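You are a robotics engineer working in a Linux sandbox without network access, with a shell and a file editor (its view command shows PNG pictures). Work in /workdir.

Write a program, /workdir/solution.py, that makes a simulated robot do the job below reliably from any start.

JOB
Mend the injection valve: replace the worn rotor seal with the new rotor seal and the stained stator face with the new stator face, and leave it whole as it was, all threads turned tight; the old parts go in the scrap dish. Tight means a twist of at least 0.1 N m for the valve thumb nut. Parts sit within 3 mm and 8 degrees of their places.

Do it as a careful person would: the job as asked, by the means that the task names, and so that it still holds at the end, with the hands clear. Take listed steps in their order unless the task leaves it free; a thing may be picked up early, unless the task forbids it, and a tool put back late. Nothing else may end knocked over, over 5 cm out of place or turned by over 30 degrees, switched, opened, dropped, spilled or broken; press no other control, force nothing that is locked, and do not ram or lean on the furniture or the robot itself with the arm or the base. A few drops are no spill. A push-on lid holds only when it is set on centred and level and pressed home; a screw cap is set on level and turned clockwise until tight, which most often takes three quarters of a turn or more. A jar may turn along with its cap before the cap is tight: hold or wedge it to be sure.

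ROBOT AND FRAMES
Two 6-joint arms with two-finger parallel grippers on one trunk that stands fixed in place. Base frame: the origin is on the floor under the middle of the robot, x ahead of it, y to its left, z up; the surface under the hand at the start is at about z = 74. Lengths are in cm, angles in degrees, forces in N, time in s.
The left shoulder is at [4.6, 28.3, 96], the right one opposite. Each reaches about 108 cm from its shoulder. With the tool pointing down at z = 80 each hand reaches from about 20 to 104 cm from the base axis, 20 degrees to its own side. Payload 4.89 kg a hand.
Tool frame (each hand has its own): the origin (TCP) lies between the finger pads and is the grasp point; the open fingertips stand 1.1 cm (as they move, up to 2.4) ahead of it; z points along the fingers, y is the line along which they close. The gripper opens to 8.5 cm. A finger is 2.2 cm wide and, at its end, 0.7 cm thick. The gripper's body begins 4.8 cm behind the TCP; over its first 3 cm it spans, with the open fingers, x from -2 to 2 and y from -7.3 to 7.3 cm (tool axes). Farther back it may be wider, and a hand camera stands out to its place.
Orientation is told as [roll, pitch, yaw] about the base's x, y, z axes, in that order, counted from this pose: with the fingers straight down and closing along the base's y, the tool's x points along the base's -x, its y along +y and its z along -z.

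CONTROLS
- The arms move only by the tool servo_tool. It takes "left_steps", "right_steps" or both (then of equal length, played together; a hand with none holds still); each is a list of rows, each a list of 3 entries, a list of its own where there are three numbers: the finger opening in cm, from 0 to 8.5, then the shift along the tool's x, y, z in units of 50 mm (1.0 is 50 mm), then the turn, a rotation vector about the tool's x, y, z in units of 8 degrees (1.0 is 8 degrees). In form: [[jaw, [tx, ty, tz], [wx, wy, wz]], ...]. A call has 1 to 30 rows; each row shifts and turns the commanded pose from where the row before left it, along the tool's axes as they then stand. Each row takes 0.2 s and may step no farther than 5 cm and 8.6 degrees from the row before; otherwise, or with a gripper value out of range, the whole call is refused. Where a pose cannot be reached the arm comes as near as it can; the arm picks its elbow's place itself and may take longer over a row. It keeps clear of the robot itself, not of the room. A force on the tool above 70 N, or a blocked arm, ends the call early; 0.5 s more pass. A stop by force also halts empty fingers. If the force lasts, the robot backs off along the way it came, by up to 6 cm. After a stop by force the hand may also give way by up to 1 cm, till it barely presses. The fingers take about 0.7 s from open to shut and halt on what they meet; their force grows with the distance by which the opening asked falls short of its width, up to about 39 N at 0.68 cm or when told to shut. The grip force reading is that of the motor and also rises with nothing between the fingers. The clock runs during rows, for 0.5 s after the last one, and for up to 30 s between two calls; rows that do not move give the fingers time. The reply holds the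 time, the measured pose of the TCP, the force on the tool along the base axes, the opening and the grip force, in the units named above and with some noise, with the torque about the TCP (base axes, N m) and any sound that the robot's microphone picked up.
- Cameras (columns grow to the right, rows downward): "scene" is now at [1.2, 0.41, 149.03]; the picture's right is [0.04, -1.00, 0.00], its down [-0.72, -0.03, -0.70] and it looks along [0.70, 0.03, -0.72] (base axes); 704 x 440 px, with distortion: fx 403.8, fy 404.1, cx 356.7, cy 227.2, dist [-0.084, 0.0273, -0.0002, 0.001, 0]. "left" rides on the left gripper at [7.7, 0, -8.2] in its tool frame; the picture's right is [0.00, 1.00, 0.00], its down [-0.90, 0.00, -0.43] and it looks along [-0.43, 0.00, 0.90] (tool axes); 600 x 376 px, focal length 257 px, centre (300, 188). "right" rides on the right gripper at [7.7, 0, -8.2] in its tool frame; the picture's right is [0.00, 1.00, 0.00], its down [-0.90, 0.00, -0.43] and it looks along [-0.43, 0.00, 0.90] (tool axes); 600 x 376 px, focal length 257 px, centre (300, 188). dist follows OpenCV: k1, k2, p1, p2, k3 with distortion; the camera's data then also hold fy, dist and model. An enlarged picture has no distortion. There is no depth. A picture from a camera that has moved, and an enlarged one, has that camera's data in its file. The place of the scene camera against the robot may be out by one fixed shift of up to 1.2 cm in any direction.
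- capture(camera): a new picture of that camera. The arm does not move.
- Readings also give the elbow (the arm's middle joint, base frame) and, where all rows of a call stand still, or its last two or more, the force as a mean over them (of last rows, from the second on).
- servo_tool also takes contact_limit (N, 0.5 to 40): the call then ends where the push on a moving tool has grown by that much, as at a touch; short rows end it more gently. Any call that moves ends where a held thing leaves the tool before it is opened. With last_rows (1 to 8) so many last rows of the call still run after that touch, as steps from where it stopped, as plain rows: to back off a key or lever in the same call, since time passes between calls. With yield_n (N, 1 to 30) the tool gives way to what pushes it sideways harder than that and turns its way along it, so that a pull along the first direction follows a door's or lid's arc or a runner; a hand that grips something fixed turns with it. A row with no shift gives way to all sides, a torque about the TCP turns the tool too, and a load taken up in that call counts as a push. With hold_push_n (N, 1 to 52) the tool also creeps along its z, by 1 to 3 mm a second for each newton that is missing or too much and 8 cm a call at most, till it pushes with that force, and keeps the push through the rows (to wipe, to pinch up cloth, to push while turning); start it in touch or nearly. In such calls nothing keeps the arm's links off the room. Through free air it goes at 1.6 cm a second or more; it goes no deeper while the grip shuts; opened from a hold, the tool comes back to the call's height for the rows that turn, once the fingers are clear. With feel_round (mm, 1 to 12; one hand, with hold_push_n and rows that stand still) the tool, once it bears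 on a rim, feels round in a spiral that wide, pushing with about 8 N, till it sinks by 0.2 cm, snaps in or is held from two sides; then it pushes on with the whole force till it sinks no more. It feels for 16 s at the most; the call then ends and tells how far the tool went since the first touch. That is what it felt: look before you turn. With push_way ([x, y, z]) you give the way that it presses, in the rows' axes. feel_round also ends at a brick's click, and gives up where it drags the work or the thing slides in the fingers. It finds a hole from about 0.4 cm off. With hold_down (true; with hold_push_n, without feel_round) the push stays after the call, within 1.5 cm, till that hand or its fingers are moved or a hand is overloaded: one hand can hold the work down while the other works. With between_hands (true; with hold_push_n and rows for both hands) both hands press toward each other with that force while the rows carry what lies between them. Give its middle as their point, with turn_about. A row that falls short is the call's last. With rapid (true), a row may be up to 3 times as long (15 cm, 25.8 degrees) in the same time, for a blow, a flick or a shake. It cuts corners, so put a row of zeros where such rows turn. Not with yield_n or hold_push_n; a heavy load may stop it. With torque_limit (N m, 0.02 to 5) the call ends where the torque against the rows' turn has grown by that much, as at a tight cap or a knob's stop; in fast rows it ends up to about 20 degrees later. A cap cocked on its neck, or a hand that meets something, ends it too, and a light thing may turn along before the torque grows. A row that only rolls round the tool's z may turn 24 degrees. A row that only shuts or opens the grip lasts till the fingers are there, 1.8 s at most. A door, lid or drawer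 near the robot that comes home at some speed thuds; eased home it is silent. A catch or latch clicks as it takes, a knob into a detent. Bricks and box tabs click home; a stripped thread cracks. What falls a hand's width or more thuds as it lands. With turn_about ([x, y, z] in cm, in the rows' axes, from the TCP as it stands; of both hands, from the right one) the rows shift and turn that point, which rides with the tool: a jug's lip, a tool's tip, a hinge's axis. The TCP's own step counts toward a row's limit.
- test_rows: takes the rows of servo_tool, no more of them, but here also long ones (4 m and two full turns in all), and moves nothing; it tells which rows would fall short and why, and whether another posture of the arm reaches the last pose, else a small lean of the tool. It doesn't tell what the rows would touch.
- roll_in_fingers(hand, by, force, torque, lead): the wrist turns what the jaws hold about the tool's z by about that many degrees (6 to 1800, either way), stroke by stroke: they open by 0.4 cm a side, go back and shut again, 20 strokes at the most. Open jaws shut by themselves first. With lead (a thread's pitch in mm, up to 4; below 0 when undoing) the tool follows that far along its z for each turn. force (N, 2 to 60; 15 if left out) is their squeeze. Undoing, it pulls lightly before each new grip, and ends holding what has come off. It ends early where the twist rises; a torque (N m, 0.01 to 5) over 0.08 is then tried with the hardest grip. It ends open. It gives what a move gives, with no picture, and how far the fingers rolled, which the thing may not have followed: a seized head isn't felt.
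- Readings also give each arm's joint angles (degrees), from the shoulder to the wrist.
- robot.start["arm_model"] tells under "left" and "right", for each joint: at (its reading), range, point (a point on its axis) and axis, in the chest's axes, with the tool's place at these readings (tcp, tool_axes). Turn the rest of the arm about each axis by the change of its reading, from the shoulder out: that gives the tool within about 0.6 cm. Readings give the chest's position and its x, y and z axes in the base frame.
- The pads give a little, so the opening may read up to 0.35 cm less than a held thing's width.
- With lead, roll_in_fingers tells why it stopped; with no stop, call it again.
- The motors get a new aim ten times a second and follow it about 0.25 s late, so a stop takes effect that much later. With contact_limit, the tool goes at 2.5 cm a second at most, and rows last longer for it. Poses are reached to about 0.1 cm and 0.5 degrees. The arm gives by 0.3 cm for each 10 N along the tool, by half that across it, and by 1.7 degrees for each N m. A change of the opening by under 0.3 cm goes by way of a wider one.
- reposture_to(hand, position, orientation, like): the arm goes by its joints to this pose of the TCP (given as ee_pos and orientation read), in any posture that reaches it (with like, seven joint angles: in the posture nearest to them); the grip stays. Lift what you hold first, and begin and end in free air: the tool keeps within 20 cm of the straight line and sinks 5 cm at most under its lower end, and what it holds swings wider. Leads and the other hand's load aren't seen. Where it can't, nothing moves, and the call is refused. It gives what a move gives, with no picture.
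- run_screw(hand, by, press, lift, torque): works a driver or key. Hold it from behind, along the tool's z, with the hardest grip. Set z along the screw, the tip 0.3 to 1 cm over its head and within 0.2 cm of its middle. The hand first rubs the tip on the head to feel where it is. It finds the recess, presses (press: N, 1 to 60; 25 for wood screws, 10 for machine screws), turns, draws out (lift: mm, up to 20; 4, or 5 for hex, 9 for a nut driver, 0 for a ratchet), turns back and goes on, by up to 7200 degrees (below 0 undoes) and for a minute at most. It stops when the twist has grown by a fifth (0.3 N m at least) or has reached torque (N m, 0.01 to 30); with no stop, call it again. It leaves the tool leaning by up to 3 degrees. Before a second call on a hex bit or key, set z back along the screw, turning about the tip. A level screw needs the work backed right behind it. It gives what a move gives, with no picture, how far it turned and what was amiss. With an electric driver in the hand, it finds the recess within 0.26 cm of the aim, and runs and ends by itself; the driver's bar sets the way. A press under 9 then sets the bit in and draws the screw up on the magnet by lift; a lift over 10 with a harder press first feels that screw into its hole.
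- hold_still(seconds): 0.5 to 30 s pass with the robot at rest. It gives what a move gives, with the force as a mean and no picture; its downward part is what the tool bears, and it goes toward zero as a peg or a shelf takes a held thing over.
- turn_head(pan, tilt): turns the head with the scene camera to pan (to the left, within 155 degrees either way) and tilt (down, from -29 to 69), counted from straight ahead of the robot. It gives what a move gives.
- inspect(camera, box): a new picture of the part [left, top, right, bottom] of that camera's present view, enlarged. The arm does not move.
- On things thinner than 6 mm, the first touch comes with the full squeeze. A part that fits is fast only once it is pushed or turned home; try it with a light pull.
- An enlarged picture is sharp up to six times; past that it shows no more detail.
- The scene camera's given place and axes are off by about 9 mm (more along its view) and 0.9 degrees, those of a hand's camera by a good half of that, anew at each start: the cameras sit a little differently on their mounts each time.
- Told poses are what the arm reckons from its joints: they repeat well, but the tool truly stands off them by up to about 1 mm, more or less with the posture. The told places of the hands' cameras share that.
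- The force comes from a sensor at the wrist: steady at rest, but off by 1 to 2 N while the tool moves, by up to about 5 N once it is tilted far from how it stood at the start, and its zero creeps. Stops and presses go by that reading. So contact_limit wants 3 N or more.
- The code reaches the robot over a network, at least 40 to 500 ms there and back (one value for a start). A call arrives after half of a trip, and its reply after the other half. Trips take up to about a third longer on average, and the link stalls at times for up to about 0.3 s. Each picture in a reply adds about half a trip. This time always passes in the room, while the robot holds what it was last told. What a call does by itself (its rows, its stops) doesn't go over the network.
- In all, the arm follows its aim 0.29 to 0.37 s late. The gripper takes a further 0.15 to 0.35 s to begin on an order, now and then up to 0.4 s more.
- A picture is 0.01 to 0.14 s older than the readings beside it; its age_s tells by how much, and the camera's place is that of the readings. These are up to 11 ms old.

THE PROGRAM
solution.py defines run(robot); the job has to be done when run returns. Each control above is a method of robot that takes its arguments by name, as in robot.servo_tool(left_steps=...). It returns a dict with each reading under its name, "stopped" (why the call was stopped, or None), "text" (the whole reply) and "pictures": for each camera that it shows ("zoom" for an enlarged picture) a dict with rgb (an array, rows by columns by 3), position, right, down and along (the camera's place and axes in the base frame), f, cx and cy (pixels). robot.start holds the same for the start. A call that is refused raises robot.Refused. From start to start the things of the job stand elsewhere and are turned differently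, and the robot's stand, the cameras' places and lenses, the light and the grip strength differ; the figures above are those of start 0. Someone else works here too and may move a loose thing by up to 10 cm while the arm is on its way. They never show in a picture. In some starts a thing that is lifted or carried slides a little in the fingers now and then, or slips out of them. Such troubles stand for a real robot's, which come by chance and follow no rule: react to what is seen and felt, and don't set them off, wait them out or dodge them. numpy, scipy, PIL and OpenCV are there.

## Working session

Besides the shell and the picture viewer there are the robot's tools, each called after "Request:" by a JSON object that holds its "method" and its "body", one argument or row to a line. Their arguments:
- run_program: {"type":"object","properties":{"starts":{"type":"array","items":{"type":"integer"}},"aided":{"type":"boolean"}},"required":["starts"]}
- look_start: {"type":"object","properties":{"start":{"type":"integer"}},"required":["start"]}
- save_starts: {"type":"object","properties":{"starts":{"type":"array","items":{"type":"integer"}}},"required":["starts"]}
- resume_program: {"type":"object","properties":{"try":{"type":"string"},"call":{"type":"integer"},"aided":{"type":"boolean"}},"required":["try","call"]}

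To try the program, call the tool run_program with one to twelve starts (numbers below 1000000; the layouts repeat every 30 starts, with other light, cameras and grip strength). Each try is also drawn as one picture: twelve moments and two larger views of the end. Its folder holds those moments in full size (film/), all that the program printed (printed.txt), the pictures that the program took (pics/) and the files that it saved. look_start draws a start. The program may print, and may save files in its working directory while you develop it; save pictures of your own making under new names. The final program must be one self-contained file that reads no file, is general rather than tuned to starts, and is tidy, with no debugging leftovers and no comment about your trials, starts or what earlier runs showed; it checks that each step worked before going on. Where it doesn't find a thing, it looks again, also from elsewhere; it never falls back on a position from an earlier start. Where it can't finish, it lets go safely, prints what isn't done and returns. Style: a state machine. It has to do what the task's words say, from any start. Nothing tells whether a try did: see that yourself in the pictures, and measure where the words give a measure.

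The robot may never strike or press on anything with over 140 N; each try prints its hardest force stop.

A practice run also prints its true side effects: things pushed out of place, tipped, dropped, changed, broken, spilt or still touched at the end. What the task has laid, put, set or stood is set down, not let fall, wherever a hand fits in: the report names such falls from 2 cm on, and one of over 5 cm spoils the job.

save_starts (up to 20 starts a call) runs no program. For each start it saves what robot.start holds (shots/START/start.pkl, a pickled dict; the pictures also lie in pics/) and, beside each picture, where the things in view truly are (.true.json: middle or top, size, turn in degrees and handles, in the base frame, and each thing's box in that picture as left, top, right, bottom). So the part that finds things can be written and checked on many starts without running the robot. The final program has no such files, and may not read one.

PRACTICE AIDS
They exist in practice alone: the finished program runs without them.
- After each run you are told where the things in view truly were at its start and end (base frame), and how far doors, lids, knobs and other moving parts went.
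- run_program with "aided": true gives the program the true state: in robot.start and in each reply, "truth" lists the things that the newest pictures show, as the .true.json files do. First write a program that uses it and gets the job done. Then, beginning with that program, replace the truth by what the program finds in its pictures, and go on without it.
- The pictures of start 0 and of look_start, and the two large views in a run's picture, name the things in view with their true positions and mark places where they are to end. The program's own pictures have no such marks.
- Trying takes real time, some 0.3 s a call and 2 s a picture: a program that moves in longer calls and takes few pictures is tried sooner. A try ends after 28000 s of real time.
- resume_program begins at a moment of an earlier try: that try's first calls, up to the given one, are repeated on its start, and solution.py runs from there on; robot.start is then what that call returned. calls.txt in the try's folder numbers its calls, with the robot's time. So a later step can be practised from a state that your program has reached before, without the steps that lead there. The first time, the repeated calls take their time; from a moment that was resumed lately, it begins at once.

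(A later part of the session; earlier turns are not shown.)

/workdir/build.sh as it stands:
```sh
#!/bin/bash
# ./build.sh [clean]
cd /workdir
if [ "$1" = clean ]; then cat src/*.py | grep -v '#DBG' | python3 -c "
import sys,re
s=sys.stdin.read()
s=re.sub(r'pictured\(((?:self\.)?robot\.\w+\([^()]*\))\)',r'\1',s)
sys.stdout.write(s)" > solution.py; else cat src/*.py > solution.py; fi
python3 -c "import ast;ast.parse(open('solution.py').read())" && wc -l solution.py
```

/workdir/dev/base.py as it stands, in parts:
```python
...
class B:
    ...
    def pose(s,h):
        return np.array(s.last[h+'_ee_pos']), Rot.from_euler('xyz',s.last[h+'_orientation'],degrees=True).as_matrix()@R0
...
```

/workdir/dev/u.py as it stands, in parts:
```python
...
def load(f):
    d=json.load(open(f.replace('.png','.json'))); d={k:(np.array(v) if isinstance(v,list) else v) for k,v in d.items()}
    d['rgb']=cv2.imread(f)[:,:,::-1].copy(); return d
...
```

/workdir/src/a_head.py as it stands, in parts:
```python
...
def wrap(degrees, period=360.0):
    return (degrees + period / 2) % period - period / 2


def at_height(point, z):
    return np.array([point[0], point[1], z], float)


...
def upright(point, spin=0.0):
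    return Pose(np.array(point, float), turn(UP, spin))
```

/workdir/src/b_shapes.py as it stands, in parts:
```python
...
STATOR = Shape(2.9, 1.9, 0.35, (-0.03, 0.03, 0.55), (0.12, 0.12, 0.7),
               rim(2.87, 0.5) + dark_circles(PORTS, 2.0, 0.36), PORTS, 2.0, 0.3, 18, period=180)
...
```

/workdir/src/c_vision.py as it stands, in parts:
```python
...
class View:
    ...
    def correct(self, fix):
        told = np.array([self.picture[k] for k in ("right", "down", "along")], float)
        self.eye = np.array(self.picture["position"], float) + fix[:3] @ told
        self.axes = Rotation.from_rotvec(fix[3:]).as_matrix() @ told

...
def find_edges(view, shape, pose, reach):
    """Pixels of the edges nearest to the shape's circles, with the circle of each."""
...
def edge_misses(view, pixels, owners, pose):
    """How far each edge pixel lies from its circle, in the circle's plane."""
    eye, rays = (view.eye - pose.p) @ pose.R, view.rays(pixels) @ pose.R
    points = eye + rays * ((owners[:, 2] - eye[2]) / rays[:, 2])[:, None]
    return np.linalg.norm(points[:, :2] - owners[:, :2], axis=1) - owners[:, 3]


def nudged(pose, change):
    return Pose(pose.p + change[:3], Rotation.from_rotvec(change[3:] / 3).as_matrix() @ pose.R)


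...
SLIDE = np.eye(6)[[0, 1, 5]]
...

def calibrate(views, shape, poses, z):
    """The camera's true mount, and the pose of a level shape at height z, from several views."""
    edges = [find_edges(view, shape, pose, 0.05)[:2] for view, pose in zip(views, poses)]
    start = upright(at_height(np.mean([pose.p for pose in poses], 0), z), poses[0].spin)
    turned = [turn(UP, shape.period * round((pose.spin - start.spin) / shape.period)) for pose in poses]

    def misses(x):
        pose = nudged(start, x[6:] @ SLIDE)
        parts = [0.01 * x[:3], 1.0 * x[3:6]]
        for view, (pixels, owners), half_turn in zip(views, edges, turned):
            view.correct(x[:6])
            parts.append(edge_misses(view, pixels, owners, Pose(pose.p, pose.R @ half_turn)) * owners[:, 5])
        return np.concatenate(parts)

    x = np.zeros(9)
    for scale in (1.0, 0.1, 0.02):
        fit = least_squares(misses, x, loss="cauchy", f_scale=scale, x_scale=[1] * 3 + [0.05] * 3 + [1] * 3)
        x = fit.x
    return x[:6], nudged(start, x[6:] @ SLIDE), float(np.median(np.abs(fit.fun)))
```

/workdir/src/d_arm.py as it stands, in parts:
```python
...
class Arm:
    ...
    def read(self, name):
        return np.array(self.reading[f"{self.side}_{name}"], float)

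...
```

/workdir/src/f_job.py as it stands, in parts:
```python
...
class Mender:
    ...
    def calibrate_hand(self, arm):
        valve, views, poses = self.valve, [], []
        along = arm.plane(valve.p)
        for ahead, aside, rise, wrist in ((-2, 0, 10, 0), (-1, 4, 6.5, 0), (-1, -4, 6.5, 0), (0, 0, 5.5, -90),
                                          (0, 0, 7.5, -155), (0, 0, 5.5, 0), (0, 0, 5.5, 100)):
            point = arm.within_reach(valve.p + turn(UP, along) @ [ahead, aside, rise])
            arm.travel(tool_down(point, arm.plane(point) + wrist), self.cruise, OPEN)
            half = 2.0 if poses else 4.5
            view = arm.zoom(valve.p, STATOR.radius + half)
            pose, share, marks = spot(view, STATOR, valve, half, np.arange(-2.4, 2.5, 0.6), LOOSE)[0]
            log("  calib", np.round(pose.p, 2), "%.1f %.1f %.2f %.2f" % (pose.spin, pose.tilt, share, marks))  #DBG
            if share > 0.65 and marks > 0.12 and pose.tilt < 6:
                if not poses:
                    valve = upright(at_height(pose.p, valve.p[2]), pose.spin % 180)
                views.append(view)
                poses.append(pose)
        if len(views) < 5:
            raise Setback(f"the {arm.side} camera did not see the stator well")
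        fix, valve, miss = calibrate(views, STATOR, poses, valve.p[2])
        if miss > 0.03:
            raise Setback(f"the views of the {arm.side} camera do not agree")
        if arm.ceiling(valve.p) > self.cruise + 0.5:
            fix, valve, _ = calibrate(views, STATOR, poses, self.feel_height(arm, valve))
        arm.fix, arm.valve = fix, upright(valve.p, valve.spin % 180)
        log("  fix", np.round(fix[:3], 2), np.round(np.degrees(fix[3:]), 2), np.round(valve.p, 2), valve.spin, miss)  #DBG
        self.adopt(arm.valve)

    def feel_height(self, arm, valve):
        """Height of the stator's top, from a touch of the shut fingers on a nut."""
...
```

```bash
cd /workdir && sed -n 278,328p src/f_job.py; ls runs runs/008_start0
```

```text
    def next_step(self):
        while self.steps and self.steps[0][0].where == self.steps[0][1]:
            self.steps.pop(0)
        if not self.steps:
            return self.finish
        self.part, self.goal = self.steps[0]
        if self.part.where == "hand":
            return self.deliver
        if self.part.where != "valve":
            return self.pick_up if self.part.pose else self.search
        self.use(self.choose_arm(self.part, self.goal))
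        return self.unscrew if self.part.shape is NUT else self.lift_off

    def deliver(self):
        if self.goal == "loose" or not self.serves(self.arm, self.goal, self.part):
            return self.lay_aside
        return self.discard if self.goal == "dish" else self.fit

    def after_setback(self, trouble):
        log("SETBACK", trouble)  #DBG
        print("setback:", trouble)
        count = self.setbacks[len(self.steps)] = self.setbacks.get(len(self.steps), 0) + 1
        if count > TRIES:
            return self.give_up(trouble)
        for arm in self.arms:
            arm.reading = self.robot.hold_still(seconds=0.5)
            arm.aim = arm.tool
        if isinstance(trouble, Dropped):
            part, self.arm.load = self.arm.load, None
            part.where, part.pose = "loose", None
            raise SystemExit  #DBG
        if self.valve is None:
            return self.survey
        return self.calibrate_hands

    # ------------------------------------------------------------ states: taking apart

    def over_nut(self, arm, nut, wrist, rise):
        point = self.seat_of(nut, arm).p + (grasp_height(NUT) + rise) * UP
        return tool_down(point, arm.plane(point) + wrist)

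    def unscrew(self):
        """Turn the nut anticlockwise stroke by stroke until a light pull lifts it."""
        arm, nut = self.arm, self.part
        arm.travel(self.over_nut(arm, nut, -STROKE / 2, 2.8), self.cruise, 2 * NUT.radius + 1.0)
        if not self.look_for(arm, NUT, self.seat_of(nut, arm), 0.8):
            raise Setback(f"the {nut.name} is not seen on its stud")
        rise = 0.0
        arm.settle(self.over_nut(arm, nut, -STROKE / 2, 2.0))
        if arm.feel(self.over_nut(arm, nut, -STROKE / 2, rise), 8):
            raise Setback(f"the fingers met something at the {nut.name}")
runs:
002_start0
003_start0
004_start0
005_start0
006_start0
007_start1
007_start10
007_start12
007_start4
007_start7
007_start8
008_start0
008_start4
008_start8

runs/008_start0:
calls.txt
film
film.png
log.txt
pics
printed.txt
solution.py
```

```bash
cd /workdir && grep -v '^    \.' runs/008_start0/log.txt | cut -c1-220 | head -90
```

```text
STATE survey None None
      TRUE new rotor seal [70.3, 14.9, 75.2] -44.0 0
      TRUE new stator face [61.9, 6.8, 75.6] 148.0 0
      TRUE valve stator [76.5, 0.0, 84.5] -90.0 0
      TRUE valve thumb nut [76.5, 2.1, 86.4] -90.0 0
      TRUE valve thumb nut [76.5, -2.1, 86.4] -90.0 0
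      TRUE stained stator face [76.5, 0.0, 82.6] -90.0 0
  bench [74.57201385  0.51925659 74.6       ] 89.6461410522461 [(array([76.45372301,  0.41082641, 86.5       ]), -90.03948828392687, (0.9052132701421801, 0.1839940995766372)), (array([ 87.56129892, -13.13216547,  85.5   
STATE calibrate_hands None None
  calib [76.25 -0.72 85.51] 90.1 0.5 0.93 0.30
  calib [76.32 -0.71 85.52] 90.1 0.4 0.91 0.23
  calib [76.24 -0.69 85.44] 90.1 0.5 0.87 0.19
  calib [75.64  0.17 85.5 ] 90.0 0.5 0.91 0.32
  calib [76.17  0.8  85.5 ] 90.2 0.6 0.91 0.31
  calib [76.28 -0.69 85.47] 120.1 0.4 0.74 0.23
  calib [7.714e+01 6.000e-02 8.545e+01] 90.0 0.6 0.95 0.29
  fix [1.29 0.56 0.36] [ 0.47 -0.16 -0.53] [7.639e+01 5.000e-02 8.544e+01] 89.89584383036274 0.009198713020163396
  calib [75.69  0.68 86.84] 89.9 0.7 0.91 0.29
  calib [75.65  0.63 86.78] 89.8 0.9 0.77 0.29
  calib [75.71  0.71 86.9 ] 89.9 0.8 0.85 0.24
  calib [77.08  0.9  86.84] 90.0 1.1 0.90 0.34
  calib [ 7.752e+01 -7.000e-02  8.685e+01] 89.9 1.0 0.86 0.33
  calib [75.7   0.67 86.84] 89.9 0.7 0.79 0.28
  calib [76.12 -0.8  86.81] 89.9 0.7 0.93 0.31
  fix [-0.42  0.34  3.4 ] [0.83 0.23 0.9 ] [76.52  0.1  85.42] 89.99198997288424 0.007950747119500168
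STATE next_step None left
STATE unscrew first thumb nut left
  look [76.61  2.42 87.32] off [0.09 0.22 0.  ] spin 90.0 tilt 0.0 share 0.58 marks 0.00 like 0.95
STATE deliver first thumb nut left
STATE lay_aside first thumb nut left
      TRUE valve stator [76.5, 0.1, 84.5] -90.0 0
      TRUE valve thumb nut [76.5, 2.2, 89.0] 149.0 1
      TRUE valve thumb nut [76.5, -2.0, 86.4] -90.0 0
      TRUE stained stator face [76.5, 0.1, 82.6] -90.0 0
STATE next_step first thumb nut left
STATE unscrew second thumb nut left
      TRUE valve thumb nut [65.9, 0.3, 75.5] 149.0 0
  look [76.57 -1.63 87.32] off [0.05 0.37 0.  ] spin 90.0 tilt 0.0 share 0.61 marks 0.00 like 0.96
STATE deliver second thumb nut left
STATE lay_aside second thumb nut left
      TRUE valve thumb nut [76.5, -2.0, 89.0] 149.0 0
STATE next_step second thumb nut left
STATE lift_off stator left
      TRUE valve thumb nut [65.9, -4.8, 75.5] 102.0 0
  look [77.5  -0.15 84.41] off [ 0.98 -0.25 -1.  ] spin 60.6 tilt 14.9 share 0.36 marks 0.17 like 0.85
  look [76.7   0.21 85.33] off [ 0.18  0.12 -0.09] spin 80.0 tilt 16.0 share 0.30 marks 0.17 like 0.90
  look [77.3   0.73 85.23] off [ 0.78  0.64 -0.18] spin 60.8 tilt 2.4 share 0.17 marks 0.13 like 0.72
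SETBACK the stator is not seen on the valve
STATE calibrate_hands stator left
STATE next_step stator left
STATE lift_off stator left
  look [77.56  0.72 84.58] off [ 1.04  0.63 -0.84] spin 56.6 tilt 13.1 share 0.23 marks 0.14 like 0.78
  look [76.87  0.09 84.45] off [ 0.35 -0.01 -0.96] spin 81.2 tilt 17.2 share 0.25 marks 0.11 like 0.89
  look [76.95 -0.37 85.43] off [ 0.43 -0.47  0.02] spin 53.1 tilt 4.9 share 0.19 marks 0.08 like 0.82
SETBACK the stator is not seen on the valve
STATE calibrate_hands stator left
STATE next_step stator left
STATE lift_off stator left
  look [77.46 -0.13 84.38] off [ 0.94 -0.22 -1.04] spin 61.3 tilt 16.1 share 0.37 marks 0.17 like 0.84
  look [76.95  0.27 84.64] off [ 0.43  0.17 -0.78] spin 78.2 tilt 15.9 share 0.29 marks 0.19 like 0.90
  look [77.58  0.74 84.55] off [ 1.06  0.65 -0.87] spin 55.9 tilt 13.6 share 0.24 marks 0.12 like 0.76
SETBACK the stator is not seen on the valve
STATE calibrate_hands stator left
STATE next_step stator left
STATE lift_off stator left
  look [77.47 -0.13 84.45] off [ 0.95 -0.23 -0.96] spin 61.9 tilt 18.0 share 0.36 marks 0.16 like 0.83
  look [77.1   0.23 84.44] off [ 0.58  0.13 -0.98] spin 78.2 tilt 16.3 share 0.35 marks 0.16 like 0.91
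  look [77.64  0.75 84.55] off [ 1.11  0.65 -0.87] spin 55.7 tilt 14.1 share 0.22 marks 0.12 like 0.77
SETBACK the stator is not seen on the valve
STATE calibrate_hands stator left
STATE next_step stator left
STATE lift_off stator left
  look [77.5  -0.14 84.26] off [ 0.98 -0.23 -1.15] spin 61.4 tilt 12.0 share 0.38 marks 0.22 like 0.89
  look [76.55  0.2  85.45] off [0.03 0.1  0.03] spin 80.3 tilt 16.7 share 0.32 marks 0.16 like 0.89
  look [77.57  0.72 84.56] off [ 1.05  0.62 -0.86] spin 56.5 tilt 13.5 share 0.23 marks 0.15 like 0.78
SETBACK the stator is not seen on the valve
STATE calibrate_hands stator left
STATE next_step stator left
STATE lift_off stator left
  look [76.99  0.26 84.62] off [ 0.47  0.16 -0.8 ] spin 78.5 tilt 15.5 share 0.31 marks 0.18 like 0.91
  look [77.25  0.75 85.33] off [ 0.73  0.65 -0.09] spin 60.9 tilt 0.4 share 0.20 marks 0.13 like 0.72
  look [77.13 -0.49 85.1 ] off [ 0.61 -0.59 -0.32] spin 49.9 tilt 4.9 share 0.20 marks 0.10 like 0.81
SETBACK the stator is not seen on the valve
STATE calibrate_hands stator left
STATE next_step stator left
STATE lift_off stator left
  look [76.64  0.23 85.35] off [ 0.12  0.13 -0.07] spin 80.1 tilt 15.8 share 0.30 marks 0.17 like 0.89
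  look [77.6   0.75 84.53] off [ 1.08  0.65 -0.89] spin 55.9 tilt 13.6 share 0.24 marks 0.12 like 0.77
  look [77.24 -0.19 84.93] off [ 0.72 -0.29 -0.49] spin 58.0 tilt 11.4 share 0.24 marks 0.12 like 0.83
SETBACK the stator is not seen on the valve
```

```bash
cd /workdir && ls runs/008_start0/pics | head -80 | tr '\n' ' '; grep -n 'fix\|look' runs/008_start4/log.txt | head -8 | cut -c1-200;  grep -n 'fix\|look' runs/008_start8/log.txt | head -8 | cut -c1-200; python3 -c "
import pickle;d=pickle.load(open('dev/fix.pkl','rb'))
import numpy as np
for k,v in d.items(): print(k,np.round(v[:3],2),np.round(np.degrees(v[3:]),2))"
```

```text
000_left.json 000_left.png 000_right.json 000_right.png 000_scene.json 000_scene.png 004_scene.json 004_scene.png 005_zoom.json 005_zoom.png 006_zoom.json 006_zoom.png 007_zoom.json 007_zoom.png 008_zoom.json 008_zoom.png 009_zoom.json 009_zoom.png 010_zoom.json 010_zoom.png 011_zoom.json 011_zoom.png 014_zoom.json 014_zoom.png 016_zoom.json 016_zoom.png 018_zoom.json 018_zoom.png 022_zoom.json 022_zoom.png 025_zoom.json 025_zoom.png 029_zoom.json 029_zoom.png 032_zoom.json 032_zoom.png 040_zoom.json 040_zoom.png 043_zoom.json 043_zoom.png 045_zoom.json 045_zoom.png 049_zoom.json 049_zoom.png 052_zoom.json 052_zoom.png 056_zoom.json 056_zoom.png 059_zoom.json 059_zoom.png 067_zoom.json 067_zoom.png 121_left.json 121_left.png 122_zoom.json 122_zoom.png 124_zoom.json 124_zoom.png 135_zoom.json 135_zoom.png 190_left.json 190_left.png 191_zoom.json 191_zoom.png 192_zoom.json 192_zoom.png 203_zoom.json 203_zoom.png 207_zoom.json 207_zoom.png 212_zoom.json 212_zoom.png 216_zoom.json 216_zoom.png 220_zoom.json 220_zoom.png 224_zoom.json 224_zoom.png 228_zoom.json 228_zoom.png 33:  fix [ 0.34 -0.54 -1.05] [-1.    1.28  1.44] [81.51  5.06 85.41]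 90.18133622661509 0.010001423300685652
56:  fix [-0.05  0.6   2.01] [ 1.32 -0.57  0.16] [81.47  4.95 85.48] 90.24048468973056 0.009438923016108686
61:  look [81.18  6.93 87.38] off [-0.28 -0.12  0.  ] spin 90.2 tilt 0.0 share 0.89 marks 0.00 like 1.00
120:  look [81.23  2.71 87.38] off [-0.25 -0.14  0.  ] spin 90.2 tilt 0.0 share 0.89 marks 0.00 like 0.99
182:  look [82.31  4.97 84.78] off [ 0.84  0.02 -0.7 ] spin 90.2 tilt 0.6 share 1.00 marks 0.37 like 0.93
188:  look [82.31  4.96 84.8 ] off [ 0.84  0.01 -0.68] spin 90.2 tilt 0.6 share 1.00 marks 0.37 like 0.93
194:  look [82.32  4.97 84.79] off [ 0.85  0.02 -0.69] spin 90.2 tilt 0.6 share 1.00 marks 0.37 like 0.93
200:  look [82.3   4.95 84.79] off [ 0.83  0.   -0.69] spin 90.2 tilt 0.6 share 1.00 marks 0.38 like 0.93
33:  fix [0.34 0.64 0.21] [-0.72  0.83  0.6 ] [66.47 -5.04 85.4 ] 90.04684360824513 0.00591212488273668
56:  fix [-0.38  0.42  2.42] [ 0.68 -0.27 -0.34] [66.61 -5.   85.43] 90.1970070258771 0.005951839721966334
61:  look [66.41 -2.87 87.33] off [-0.19  0.03  0.  ] spin 90.2 tilt 0.0 share 0.61 marks 0.00 like 0.99
119:  look [66.48 -7.03 87.33] off [-0.14  0.06  0.  ] spin 90.2 tilt 0.0 share 0.58 marks 0.00 like 0.99
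179:  look [67.48 -5.17 84.48] off [ 0.87 -0.17 -0.95] spin 90.1 tilt 0.4 share 1.00 marks 0.37 like 0.92
185:  look [67.47 -5.17 84.49] off [ 0.86 -0.18 -0.94] spin 90.1 tilt 0.4 share 1.00 marks 0.37 like 0.92
191:  look [67.46 -5.17 84.48] off [ 0.85 -0.17 -0.95] spin 90.1 tilt 0.4 share 1.00 marks 0.37 like 0.92
197:  look [67.46 -5.17 84.47] off [ 0.85 -0.17 -0.96] spin 90.1 tilt 0.4 share 1.00 marks 0.37 like 0.92
(0, 'left') [-0.12  0.18  1.59] [0.46 0.45 0.01]
(1, 'left') [-0.13  0.18  0.32] [-0.15 -0.48 -0.06]
(1, 'right') [ 0.16 -0.64 -0.16] [ 0.39  0.19 -0.  ]
(4, 'left') [0.02 0.3  0.97] [ 0.74 -0.17 -0.17]
(4, 'right') [ 0.1  -0.4  -0.48] [0.   0.47 0.75]
(7, 'left') [ 0.2   0.21 -0.12] [ 0.09 -0.25 -0.29]
(7, 'right') [-0.18  0.07  0.3 ] [ 0.28 -0.03  0.46]
(8, 'left') [0.3  0.32 0.09] [-0.2   0.82 -0.33]
(8, 'right') [-0.25  0.17  1.15] [ 0.57 -0.35 -0.02]
(10, 'left') [-0.03 -0.45  0.29] [ 0.09  0.61 -0.59]
(10, 'right') [-0.48 -0.4  -0.81] [ 0.29 -0.43 -0.68]
(12, 'left') [ 0.06 -0.18  1.46] [ 0.05 -0.2   0.19]
(12, 'right') [-0.45 -0.48  0.16] [-0.01 -0.96 -0.19]
```

```bash
cd /workdir && grep -n '' runs/008_start0/log.txt | sed -n 1,175p | cut -c1-200 | grep -v TRUE | sed -n 40,175p
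```

```text
46:  calib [ 7.752e+01 -7.000e-02  8.685e+01] 89.9 1.0 0.86 0.33
47:    .l t60 n7  [75.7, 0.7, 92.91] [0.0, -0.1, -21.1] e [ 0.01  0.02 -0.03] F [-0.3, 0.4, -0.1] Mz -0.01 w 8.52
48:    .l t61 n1  [75.72, 0.69, 90.93] [-0.1, -0.1, -21.3] e [ 0.03  0.01 -0.01] F [-1.4, 0.5, -0.4] Mz -0.02 w 8.52
49:  calib [75.7   0.67 86.84] 89.9 0.7 0.79 0.28
50:    .l t64 n5  [75.72, 0.7, 90.95] [0.0, -0.1, 78.9] e [0.02 0.02 0.01] F [-0.6, 0.1, -0.5] Mz 0.01 w 8.52
51:    .l t65 n1  [75.72, 0.69, 90.97] [0.0, -0.1, 78.7] e [0.03 0.01 0.03] F [-0.4, -0.2, -0.2] Mz 0.0 w 8.52
52:  calib [76.12 -0.8  86.81] 89.9 0.7 0.93 0.31
53:    .l t67 n1  [76.49, 2.19, 90.95] [0.0, 0.0, 78.7] e [-0.04 -0.01 -0.04] F [-0.3, 0.7, 0.0] Mz -0.02 w 0.0
54:    .l t71 n24 c3 [76.49, 2.16, 89.77] [0.0, 0.0, 78.7] e [-0.04 -0.04  1.18] F [-0.3, 1.4, 0.7] Mz 0.01 w 0.0 stopped in row 15 (left hand): the force on the tool changed by as much as was asked; 
55:    .l t72 n1  [76.5, 2.18, 90.98] [0.0, 0.0, 78.7] e [0.01 0.02 0.01] F [0.4, -0.1, -1.0] Mz -0.01 w 0.0
56:  fix [-0.42  0.34  3.4 ] [0.83 0.23 0.9 ] [76.52  0.1  85.42] 89.99198997288424 0.007950747119500168
57:STATE next_step None left
58:STATE unscrew first thumb nut left
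59:    .l t75 n11  [76.49, 2.17, 90.96] [-0.2, -0.1, -169.8] e [-0.    0.   -0.01] F [-0.4, 0.6, -0.2] Mz -0.02 w 2.99
60:    .l t76 n1  [76.56, 2.25, 91.13] [-0.2, -0.1, -169.6] e [0.04 0.05 0.01] F [-0.8, -0.1, -0.8] Mz -0.01 w 2.99
61:  look [76.61  2.42 87.32] off [0.09 0.22 0.  ] spin 90.0 tilt 0.0 share 0.58 marks 0.00 like 0.95
62:    .l t78 n1  [76.55, 2.22, 90.33] [-0.2, -0.1, -169.6] e [0.03 0.02 0.01] F [-0.4, 0.2, 0.1] Mz -0.02 w 2.99
63:    .l t79 n5 c8 [76.53, 2.22, 88.35] [0.2, 0.2, -170.0] e [0.01 0.02 0.03] F [-0.5, 0.4, -0.4] Mz 0.0 w 2.99
64:    .l t81 n1  [76.55, 2.16, 88.35] [0.3, 0.2, -170.0] e [ 0.03 -0.04  0.03] F [0.3, -2.0, -0.3] Mz 0.0 w 1.96
65:    .l t84 n13  [76.54, 2.11, 88.45] [0.0, -0.1, 130.2] e [ 0.02 -0.09  0.13] F [0.3, -2.4, 1.9] Mz -0.01 w 1.96
66:    .l t86 n4  [76.54, 2.11, 88.45] [0.1, 0.0, 130.3] e [ 0.02 -0.09 -0.42] F [1.6, -3.3, -7.5] Mz 0.0 w 1.96
67:    .l t87 n1  [76.54, 2.12, 88.45] [0.1, 0.0, 130.3] e [ 0.02 -0.08  0.04] F [0.4, -2.7, -0.5] Mz -0.01 w 1.96
68:    .l t91 n14  [76.52, 2.22, 88.41] [0.0, -0.1, -169.9] e [-0.    0.02  0.  ] F [-0.2, 0.7, -0.3] Mz -0.02 w 2.87
69:    .l t93 n1  [76.54, 2.16, 88.43] [0.1, -0.1, -169.9] e [ 0.02 -0.04  0.02] F [0.4, -2.1, -1.1] Mz -0.03 w 1.96
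70:    .l t96 n13  [76.53, 2.13, 88.5] [-0.1, 0.1, 130.3] e [ 0.01 -0.07  0.09] F [-0.3, -2.8, 1.2] Mz -0.03 w 1.96
71:    .l t98 n4  [76.53, 2.14, 88.5] [0.0, 0.1, 130.4] e [ 0.01 -0.06 -0.46] F [1.7, -3.9, -8.1] Mz -0.03 w 1.96
72:    .l t99 n1  [76.53, 2.14, 88.5] [0.1, 0.1, 130.4] e [ 0.01 -0.06  0.01] F [0.2, -3.0, -0.9] Mz -0.03 w 1.96
73:    .l t103 n14  [76.52, 2.19, 88.45] [0.1, -0.1, -170.2] e [-0.   -0.01 -0.04] F [-0.9, -0.4, 0.0] Mz -0.02 w 2.92
74:    .l t105 n1  [76.52, 2.15, 88.49] [0.2, -0.1, -170.1] e [-0.   -0.05 -0.  ] F [-0.3, -2.0, -0.4] Mz -0.02 w 2.01
75:    .l t108 n13  [76.51, 2.15, 88.58] [-0.1, 0.1, 130.3] e [-0.01 -0.05  0.09] F [0.0, -3.2, 2.2] Mz -0.04 w 2.01
76:    .l t110 n4  [76.51, 2.15, 88.58] [-0.1, 0.0, 130.2] e [-0.01 -0.05 -0.46] F [1.3, -0.9, -9.2] Mz 0.0 w 2.01
77:    .l t111 n1  [76.51, 2.15, 88.58] [-0.1, 0.1, 130.1] e [-0.01 -0.05  0.01] F [-1.3, 0.2, -0.1] Mz 0.01 w 2.01
78:    .l t115 n14  [76.51, 2.23, 88.57] [0.0, 0.0, -170.2] e [-0.01  0.03 -0.  ] F [-0.4, 0.3, -1.5] Mz -0.01 w 2.92
79:    .l t116 n1  [76.51, 2.16, 88.58] [0.1, 0.0, -170.2] e [-0.01 -0.04  0.01] F [-0.5, -1.9, -1.0] Mz -0.02 w 1.96
80:    .l t120 n13  [76.53, 2.16, 88.68] [-0.2, 0.0, 130.2] e [ 0.01 -0.04  0.11] F [-0.4, -0.7, 2.2] Mz -0.03 w 1.96
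81:    .l t121 n4  [76.53, 2.15, 88.68] [-0.2, -0.1, 130.0] e [ 0.01 -0.05 -0.44] F [-0.5, -0.6, -11.3] Mz -0.01 w 1.96
82:    .l t122 n1  [76.53, 2.15, 88.68] [-0.1, -0.1, 129.9] e [ 0.01 -0.05  0.02] F [-1.3, 0.3, -0.4] Mz -0.01 w 1.96
83:    .l t126 n14  [76.5, 2.25, 88.62] [0.0, 0.0, -169.9] e [-0.02  0.05 -0.04] F [-0.8, 0.4, 0.1] Mz 0.01 w 2.87
84:    .l t128 n1  [76.51, 2.15, 88.66] [0.1, 0.0, -169.8] e [-0.01 -0.05  0.  ] F [0.1, -2.1, -0.3] Mz -0.04 w 1.96
85:    .l t131 n13  [76.53, 2.18, 88.72] [0.0, 0.0, 130.3] e [ 0.01 -0.02  0.06] F [-0.8, -0.5, 1.7] Mz -0.03 w 1.96
86:    .l t133 n4  [76.53, 2.18, 88.72] [0.0, 0.0, 130.1] e [ 0.01 -0.02 -0.49] F [-1.6, -0.4, -11.7] Mz -0.01 w 1.96
87:    .l t134 n1  [76.53, 2.18, 88.72] [0.0, 0.0, 130.1] e [ 0.01 -0.02 -0.02] F [-2.9, 0.9, -0.7] Mz -0.02 w 1.96
88:    .l t138 n14  [76.52, 2.23, 88.69] [0.0, 0.0, -170.1] e [-0.    0.03 -0.05] F [-1.2, 0.4, 0.6] Mz -0.03 w 2.92
89:    .l t140 n1  [76.54, 2.19, 88.71] [0.1, 0.0, -170.0] e [ 0.02 -0.01 -0.03] F [0.4, -2.3, 0.3] Mz -0.02 w 2.01
90:    .l t143 n13  [76.51, 2.15, 88.79] [0.2, 0.1, 130.0] e [-0.01 -0.05  0.05] F [0.1, -2.8, 0.9] Mz -0.04 w 2.01
91:    .l t145 n4  [76.51, 2.15, 88.79] [0.3, 0.1, 130.3] e [-0.01 -0.05 -0.5 ] F [1.3, -3.3, -10.0] Mz -0.06 w 2.01
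92:    .l t146 n1  [76.51, 2.16, 88.79] [0.2, 0.1, 130.3] e [-0.01 -0.04 -0.03] F [0.1, -3.1, -0.8] Mz -0.05 w 2.01
93:    .l t150 n14  [76.49, 2.22, 88.81] [0.0, 0.1, -170.0] e [-0.03  0.02 -0.01] F [-0.4, -0.1, -0.6] Mz -0.03 w 2.87
94:    .l t151 n1  [76.51, 2.18, 88.78] [0.1, 0.1, -170.0] e [-0.01 -0.02 -0.04] F [-0.4, -0.7, -0.4] Mz -0.02 w 1.96
95:    .l t155 n13  [76.5, 2.17, 88.87] [-0.1, 0.1, 129.9] e [-0.02 -0.03  0.05] F [-0.7, 1.1, 1.2] Mz -0.04 w 1.96
96:    .l t156 n4  [76.5, 2.17, 88.87] [-0.1, 0.0, 129.9] e [-0.02 -0.03 -0.5 ] F [-1.1, 0.3, -14.8] Mz 0.0 w 1.96
97:    .l t157 n1  [76.5, 2.17, 88.87] [0.0, 0.0, 129.9] e [-0.02 -0.03 -0.04] F [-2.8, 1.3, -1.2] Mz -0.01 w 1.96
98:    .l t161 n14  [76.52, 2.24, 88.87] [0.0, 0.0, -170.1] e [-0.    0.04 -0.04] F [-0.4, 0.7, -0.4] Mz -0.01 w 2.87
99:    .l t163 n1  [76.54, 2.17, 88.87] [0.2, 0.0, -170.1] e [ 0.02 -0.03 -0.04] F [0.1, -1.7, 0.3] Mz -0.03 w 1.96
100:    .l t166 n13  [76.5, 2.16, 88.89] [-0.2, 0.2, 130.0] e [-0.02 -0.04 -0.02] F [0.0, 0.4, -1.5] Mz -0.01 w 1.96
101:    .l t168 n4  [76.5, 2.16, 89.45] [-0.2, 0.2, 129.9] e [-0.02 -0.04 -0.01] F [-0.9, 0.4, -1.5] Mz 0.0 w 1.96
102:    .l t169 n3  [76.5, 2.17, 90.96] [-0.2, 0.2, 129.9] e [-0.02 -0.03  0.04] F [-0.8, 1.4, -1.1] Mz -0.02 w 1.96
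103:STATE deliver first thumb nut left
104:STATE lay_aside first thumb nut left
109:    .l t172 n4  [65.95, 0.27, 90.85] [0.1, 0.0, 129.9] e [ 0.    0.03 -0.07] F [-0.4, 0.4, -0.7] Mz 0.0 w 1.96
110:    .l t174 n4  [65.95, 0.27, 80.36] [0.1, 0.0, 129.9] e [ 0.    0.03 -0.03] F [-0.5, 0.3, -1.1] Mz 0.0 w 1.96
111:    .l t176 n5 c5 [65.98, 0.26, 77.86] [0.1, 0.1, 129.9] e [ 0.03  0.02 -0.03] F [-0.9, 0.9, -0.9] Mz 0.0 w 1.96
112:    .l t177 n12 c3 [65.98, 0.27, 77.52] [0.1, 0.0, 129.9] e [0.03 0.03 1.03] F [-0.1, 0.1, 0.3] Mz -0.02 w 1.96 stopped in row 5 (left hand): the force on the tool changed by as much as was asked;
113:    .l t179 n1  [65.98, 0.26, 77.52] [0.1, 0.0, 129.9] e [ 0.   -0.01  0.  ] F [0.1, 0.2, 0.4] Mz -0.02 w 2.92
114:    .l t180 n3  [65.94, 0.29, 83.51] [0.1, 0.0, 129.9] e [-0.04  0.02 -0.01] F [-0.2, 0.7, -0.9] Mz -0.03 w 2.92
115:STATE next_step first thumb nut left
116:STATE unscrew second thumb nut left
117:    .l t182 n3  [65.97, 0.28, 90.88] [0.1, 0.1, 129.9] e [ 0.    0.01 -0.04] F [-1.2, 0.5, -1.4] Mz -0.04 w 2.92
118:    .l t185 n12  [65.95, 0.27, 90.89] [0.2, -0.5, -145.5] e [-0.02 -0.01 -0.02] F [-0.1, 1.5, -1.0] Mz -0.02 w 2.92
119:    .l t187 n4  [76.47, -1.96, 91.1] [0.1, 0.0, -172.5] e [-0.05  0.04 -0.02] F [-1.3, 0.7, -0.2] Mz -0.02 w 2.92
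121:  look [76.57 -1.63 87.32] off [0.05 0.37 0.  ] spin 90.0 tilt 0.0 share 0.61 marks 0.00 like 0.96
122:    .l t188 n1  [76.5, -1.94, 90.35] [0.1, 0.0, -172.5] e [-0.02  0.06  0.03] F [-1.1, 0.6, -0.7] Mz -0.01 w 2.92
123:    .l t189 n1  [76.59, -2.03, 90.34] [0.1, 0.0, -172.5] e [ 0.07 -0.03  0.02] F [-0.6, 0.8, -1.3] Mz -0.02 w 2.92
124:    .l t190 n1  [76.58, -2.02, 90.38] [0.2, 0.0, -172.5] e [ 0.06 -0.02  0.06] F [-1.2, 0.5, -1.0] Mz -0.02 w 2.92
125:    .l t191 n1  [76.48, -2.02, 90.29] [0.2, 0.0, -173.0] e [-0.04 -0.02 -0.03] F [-0.5, 0.9, -1.3] Mz -0.01 w 2.92
126:    .l t192 n1  [76.47, -1.89, 90.28] [-0.3, 0.0, -172.5] e [-0.05  0.11 -0.04] F [-0.5, 0.7, -0.7] Mz -0.02 w 2.92
127:    .l t193 n1  [76.49, -2.03, 90.4] [-0.2, 0.0, -172.6] e [-0.03 -0.03  0.08] F [-0.9, 0.4, -0.9] Mz -0.02 w 2.92
128:    .l t195 n5 c8 [76.48, -2.05, 88.36] [-0.2, 0.0, -172.6] e [-0.04 -0.05  0.04] F [-0.3, 1.2, -0.4] Mz 0.0 w 2.92
129:    .l t197 n1  [76.47, -2.05, 88.37] [-0.2, 0.0, -172.6] e [-0.05 -0.05  0.05] F [-0.6, 1.0, -0.4] Mz 0.01 w 1.96
130:    .l t200 n13  [76.5, -2.01, 88.44] [-0.2, 0.1, 127.3] e [-0.02 -0.01  0.12] F [-0.7, 0.7, 2.4] Mz -0.03 w 1.96
131:    .l t202 n4  [76.5, -2.01, 88.44] [-0.2, 0.1, 127.2] e [-0.02 -0.01 -0.43] F [-0.8, 0.0, -11.4] Mz 0.0 w 1.96
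132:    .l t203 n1  [76.5, -2.01, 88.44] [-0.2, 0.1, 127.2] e [-0.02 -0.01  0.03] F [-2.4, 0.3, -0.3] Mz -0.01 w 1.96
133:    .l t207 n14  [76.51, -2.0, 88.41] [-0.2, 0.0, -172.8] e [-0.01  0.    0.  ] F [-0.9, 0.6, -0.6] Mz -0.01 w 2.87
134:    .l t208 n1  [76.53, -2.02, 88.43] [0.3, -0.1, -172.8] e [ 0.01 -0.02  0.02] F [-1.1, 0.3, -0.6] Mz -0.03 w 1.96
135:    .l t212 n13  [76.53, -2.01, 88.52] [0.1, 0.0, 127.2] e [ 0.01 -0.01  0.11] F [-1.3, 0.5, 1.6] Mz -0.04 w 1.96
136:    .l t214 n4  [76.53, -2.01, 88.52] [0.1, -0.1, 127.2] e [ 0.01 -0.01 -0.44] F [-1.4, 0.2, -13.9] Mz 0.0 w 1.96
137:    .l t215 n1  [76.53, -2.01, 88.52] [0.1, 0.0, 127.2] e [ 0.01 -0.01  0.03] F [-3.3, 1.7, -0.4] Mz 0.0 w 1.96
138:    .l t219 n14  [76.56, -2.01, 88.53] [-0.2, -0.2, -172.7] e [ 0.04 -0.01  0.04] F [-1.8, 0.7, -0.4] Mz -0.02 w 2.92
139:    .l t220 n1  [76.56, -2.01, 88.54] [-0.2, -0.1, -172.7] e [ 0.04 -0.01  0.05] F [-0.8, 0.5, -0.4] Mz -0.03 w 1.96
140:    .l t224 n13  [76.56, -2.05, 88.61] [-0.1, 0.1, 127.3] e [ 0.04 -0.05  0.12] F [-1.0, 0.6, 2.0] Mz -0.03 w 1.96
141:    .l t225 n4  [76.56, -2.05, 88.61] [0.0, 0.0, 127.1] e [ 0.04 -0.05 -0.43] F [-0.2, 0.3, -11.0] Mz -0.01 w 1.96
142:    .l t226 n1  [76.56, -2.05, 88.61] [0.0, 0.1, 127.0] e [ 0.04 -0.05  0.04] F [-1.8, 1.3, 0.0] Mz -0.02 w 1.96
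143:    .l t230 n14  [76.57, -2.04, 88.59] [-0.1, -0.2, -173.1] e [ 0.05 -0.04  0.02] F [-0.6, 1.0, -0.5] Mz -0.02 w 2.87
144:    .l t232 n1  [76.57, -2.03, 88.58] [-0.1, -0.3, -173.0] e [ 0.05 -0.03  0.01] F [-0.7, 0.9, -0.1] Mz 0.0 w 1.96
145:    .l t236 n13  [76.55, -2.05, 88.66] [-0.2, 0.0, 127.6] e [ 0.03 -0.05  0.09] F [-0.4, -0.3, 2.7] Mz -0.02 w 1.96
146:    .l t237 n4  [76.54, -2.05, 88.68] [-0.2, -0.1, 127.4] e [ 0.02 -0.05 -0.44] F [-1.2, -0.2, -13.2] Mz 0.02 w 1.96
147:    .l t238 n1  [76.54, -2.05, 88.68] [-0.2, -0.1, 127.4] e [ 0.02 -0.05  0.02] F [-2.9, 1.0, 0.0] Mz 0.0 w 1.96
148:    .l t242 n14  [76.55, -2.05, 88.68] [-0.1, -0.2, -172.7] e [ 0.03 -0.05  0.02] F [-1.0, 0.2, -0.5] Mz -0.02 w 2.87
149:    .l t244 n1  [76.55, -2.03, 88.69] [-0.1, -0.2, -172.7] e [ 0.03 -0.03  0.03] F [-0.9, 0.7, 0.0] Mz -0.04 w 1.96
150:    .l t247 n13  [76.53, -2.05, 88.76] [-0.1, 0.0, 127.6] e [ 0.01 -0.05  0.1 ] F [-0.8, 0.1, 2.4] Mz -0.02 w 1.96
151:    .l t249 n4  [76.53, -2.05, 88.76] [-0.1, 0.0, 127.4] e [ 0.01 -0.05 -0.45] F [-0.6, 0.2, -10.6] Mz 0.01 w 1.96
152:    .l t250 n1  [76.53, -2.05, 88.76] [-0.2, 0.0, 127.4] e [ 0.01 -0.05  0.02] F [-2.0, 0.9, 0.1] Mz 0.01 w 1.96
153:    .l t254 n14  [76.55, -2.05, 88.74] [0.2, -0.2, -173.0] e [ 0.03 -0.05 -0.  ] F [-1.1, 0.8, -0.4] Mz -0.01 w 2.92
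154:    .l t255 n1  [76.54, -2.03, 88.75] [0.2, -0.2, -172.9] e [ 0.02 -0.03  0.01] F [-0.5, 1.4, 0.1] Mz -0.03 w 1.96
155:    .l t259 n13  [76.54, -2.03, 88.84] [0.1, 0.0, 127.5] e [ 0.02 -0.03  0.1 ] F [-0.8, 0.2, 1.5] Mz -0.02 w 1.96
156:    .l t261 n4  [76.55, -2.04, 88.84] [0.2, 0.0, 127.2] e [ 0.03 -0.04 -0.45] F [-1.0, 0.2, -14.0] Mz -0.01 w 1.96
157:    .l t262 n1  [76.55, -2.03, 88.84] [0.2, 0.0, 127.2] e [ 0.03 -0.03  0.02] F [-3.1, 0.9, -0.5] Mz -0.02 w 1.96
158:    .l t266 n14  [76.57, -2.03, 88.86] [-0.1, 0.0, -172.9] e [ 0.05 -0.03  0.04] F [-1.4, 0.8, -0.5] Mz -0.02 w 2.87
159:    .l t267 n1  [76.57, -2.03, 88.86] [-0.1, 0.0, -172.8] e [ 0.05 -0.03  0.04] F [-0.5, 0.7, -0.2] Mz -0.01 w 1.96
160:    .l t271 n13  [76.53, -2.05, 88.92] [-0.1, 0.2, 127.6] e [ 0.01 -0.05  0.1 ] F [-1.5, 0.1, 2.7] Mz -0.03 w 1.96
161:    .l t272 n4  [76.53, -2.05, 88.92] [-0.1, 0.1, 127.4] e [ 0.01 -0.05 -0.45] F [-1.0, -0.1, -11.0] Mz 0.01 w 1.96
162:    .l t273 n1  [76.53, -2.05, 88.92] [-0.1, 0.2, 127.4] e [ 0.01 -0.05  0.01] F [-2.7, 0.5, -0.4] Mz 0.0 w 1.96
163:    .l t278 n14  [76.53, -2.06, 88.91] [0.0, -0.2, -172.9] e [ 0.01 -0.06  0.  ] F [-0.6, 0.2, -0.4] Mz 0.01 w 2.87
164:    .l t280 n1  [76.53, -2.03, 88.93] [-0.1, -0.2, -172.8] e [ 0.01 -0.03  0.02] F [0.0, 1.4, -0.4] Mz -0.02 w 1.96
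165:    .l t283 n13  [76.52, -2.02, 88.95] [0.0, -0.1, 127.2] e [-0.   -0.02  0.04] F [-1.2, 1.4, -0.5] Mz -0.02 w 1.96
166:    .l t285 n4  [76.54, -2.04, 89.42] [0.0, -0.1, 127.1] e [ 0.02 -0.04 -0.04] F [-0.3, 0.1, -0.8] Mz -0.01 w 1.96
167:    .l t286 n3  [76.51, -2.01, 90.9] [-0.1, -0.1, 127.1] e [-0.01 -0.01 -0.02] F [-0.7, 1.4, -1.5] Mz -0.01 w 1.96
168:STATE deliver second thumb nut left
169:STATE lay_aside second thumb nut left
171:    .l t289 n6  [65.91, -4.73, 90.95] [0.0, 0.0, 80.1] e [0.01 0.02 0.03] F [-0.4, 0.4, -0.6] Mz 0.0 w 1.96
172:    .l t291 n4  [65.92, -4.75, 80.47] [0.0, 0.0, 80.2] e [0.02 0.   0.02] F [-1.2, 0.8, -0.1] Mz 0.0 w 1.96
173:    .l t293 n6 c5 [65.98, -4.78, 77.9] [0.0, 0.0, 79.7] e [ 0.08 -0.03 -0.05] F [-0.8, -0.3, -0.9] Mz 0.0 w 1.96
174:    .l t295 n12 c3 [65.94, -4.77, 77.46] [0.0, 0.0, 79.7] e [ 0.04 -0.02  0.91] F [-0.9, 0.5, -0.2] Mz 0.0 w 1.96 stopped in row 7 (left hand): the force on the tool changed by as much as was aske
175:    .l t297 n1  [65.94, -4.77, 77.46] [0.0, 0.0, 79.7] e [0. 0. 0.] F [-0.8, 0.0, -0.9] Mz 0.01 w 2.92
```

```bash
cd /workdir && python3 - <<'E'
import re
p='src/c_vision.py'; s=open(p).read()
old=s[s.index('def calibrate('):]
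new='''def calibrate(sights, shape, z):
    """The camera's true mount, the pose of a level shape at height z and the typical miss.

    Each sight is a view, the shape's pose in it, and the edges found there.
    """
    poses = [pose for _, pose, _, _ in sights]
    start = upright(at_height(np.mean([pose.p for pose in poses], 0), z), poses[0].spin)

    def misses(x):
        parts = [0.01 * x[:3], 1.0 * x[3:6]]
        for view, seen, pixels, owners in sights:
            view.correct(x[:6])
            half_turn = upright([0, 0, 0], shape.period * round((seen.spin - start.spin) / shape.period))
            parts.append(edge_misses(view, pixels, owners, nudged(start, x[6:] @ SLIDE) @ half_turn) * owners[:, 5])
        return np.concatenate(parts)

    x = np.zeros(9)
    for scale in (1.0, 0.1, 0.02):
        fit = least_squares(misses, x, loss="cauchy", f_scale=scale, x_scale=[1] * 3 + [0.05] * 3 + [1] * 3)
        x = fit.x
    return x[:6], nudged(start, x[6:] @ SLIDE), float(np.median(np.abs(fit.fun)))


'''
s=s.replace(old,new); open(p,'w').write(s)
p='src/f_job.py'; s=open(p).read()
s=s.replace("valve, views, poses = self.valve, [], []","valve, sights = self.valve, []")
s=s.replace("half = 2.0 if poses else 4.5","half = 2.0 if sights else 4.5")
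s=s.replace('''                if not poses:
                    valve = upright(at_height(pose.p, valve.p[2]), pose.spin % 180)
                views.append(view)
                poses.append(pose)
        if len(views) < 5:''','''                if not sights:
                    valve = upright(at_height(pose.p, valve.p[2]), pose.spin % 180)
                if abs(wrap(pose.spin - valve.spin, 180)) < 5:
                    sights.append((view, pose, *find_edges(view, STATOR, pose, 0.05)[:2]))
        if len(sights) < 5:''')
s=s.replace("calibrate(views, STATOR, poses, valve.p[2])","calibrate(sights, STATOR, valve.p[2])")
s=s.replace("calibrate(views, STATOR, poses, self.feel_height(arm, valve))","calibrate(sights, STATOR, self.feel_height(arm, valve))")
open(p,'w').write(s)
E
./build.sh; grep -n "calib" runs/008_start4/log.txt | head -16; grep -n "calib" runs/008_start8/log.txt | head -16
```

```text
1354 solution.py
11:STATE calibrate_hands None None
13:  calib [82.06  5.37 85.21] 89.8 1.1 0.91 0.27
15:  calib [81.98  5.33 85.18] 89.8 0.9 0.90 0.25
17:  calib [82.09  5.29 85.21] 89.7 1.0 0.90 0.22
20:  calib [81.76  4.54 85.15] 89.9 0.8 0.91 0.33
23:  calib [81.13  4.59 85.21] 89.7 0.7 0.87 0.32
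26:  calib [82.06  5.28 85.2 ] 89.8 1.0 0.90 0.26
29:  calib [81.18  5.57 85.21] 89.7 0.6 0.91 0.28
36:  calib [80.55  5.16 86.16] 89.8 1.0 0.90 0.31
38:  calib [80.62  5.12 86.16] 89.7 0.8 0.79 0.30
40:  calib [80.63  5.15 86.16] 89.8 1.0 0.87 0.28
43:  calib [81.69  5.78 86.15] 89.9 0.9 0.90 0.32
46:  calib [82.33  5.13 86.2 ] 89.8 1.1 0.91 0.33
49:  calib [80.64  5.16 86.14] 89.8 1.0 0.85 0.29
52:  calib [81.4   4.09 86.16] 89.7 0.7 0.96 0.31
184:STATE calibrate_hands stator left
11:STATE calibrate_hands None None
13:  calib [66.24 -4.96 85.47] 90.0 0.7 0.91 0.30
15:  calib [66.22 -4.98 85.42] 89.9 0.6 0.84 0.31
17:  calib [66.22 -4.95 85.52] 90.0 0.5 0.88 0.25
20:  calib [66.54 -4.78 85.45] 90.0 0.7 0.89 0.31
23:  calib [66.72 -5.   85.45] 89.9 0.4 0.92 0.35
26:  calib [66.19 -4.97 85.48] 90.0 0.6 0.85 0.30
29:  calib [66.46 -5.31 85.42] 89.9 0.7 0.95 0.29
36:  calib [65.79 -5.15 86.36] 90.3 0.3 0.89 0.26
38:  calib [65.81 -5.18 86.39] 90.3 0.4 0.92 0.23
40:  calib [65.79 -5.09 86.32] 150.3 0.3 0.55 0.19
43:  calib [66.48 -4.19 86.39] 90.2 0.5 0.83 0.32
46:  calib [67.29 -4.54 86.4 ] 90.4 0.6 0.83 0.33
49:  calib [65.76 -5.24 86.78] 117.8 9.0 0.44 0.18
52:  calib [66.88 -5.77 86.39] 90.2 0.5 0.92 0.30
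181:STATE calibrate_hands stator right
```

```bash
cd /workdir && python3 - <<'E'
p='src/f_job.py'; s=open(p).read()
s=s.replace('''                if not sights:
                    valve = upright(at_height(pose.p, valve.p[2]), pose.spin % 180)
                if abs(wrap(pose.spin - valve.spin, 180)) < 5:
                    sights.append((view, pose, *find_edges(view, STATOR, pose, 0.05)[:2]))
''','''                if not sights:
                    valve = upright(at_height(pose.p, valve.p[2]))
                sights.append((view, pose, *find_edges(view, STATOR, pose, 0.05)[:2]))
        sights = max(([sight for sight in sights if abs(wrap(sight[1].spin - spin, 180)) < 6]
                      for spin in range(0, 180, 2)), key=len)
''')
open(p,'w').write(s)
E
./build.sh; nproc
```

```text
1355 solution.py
2
```

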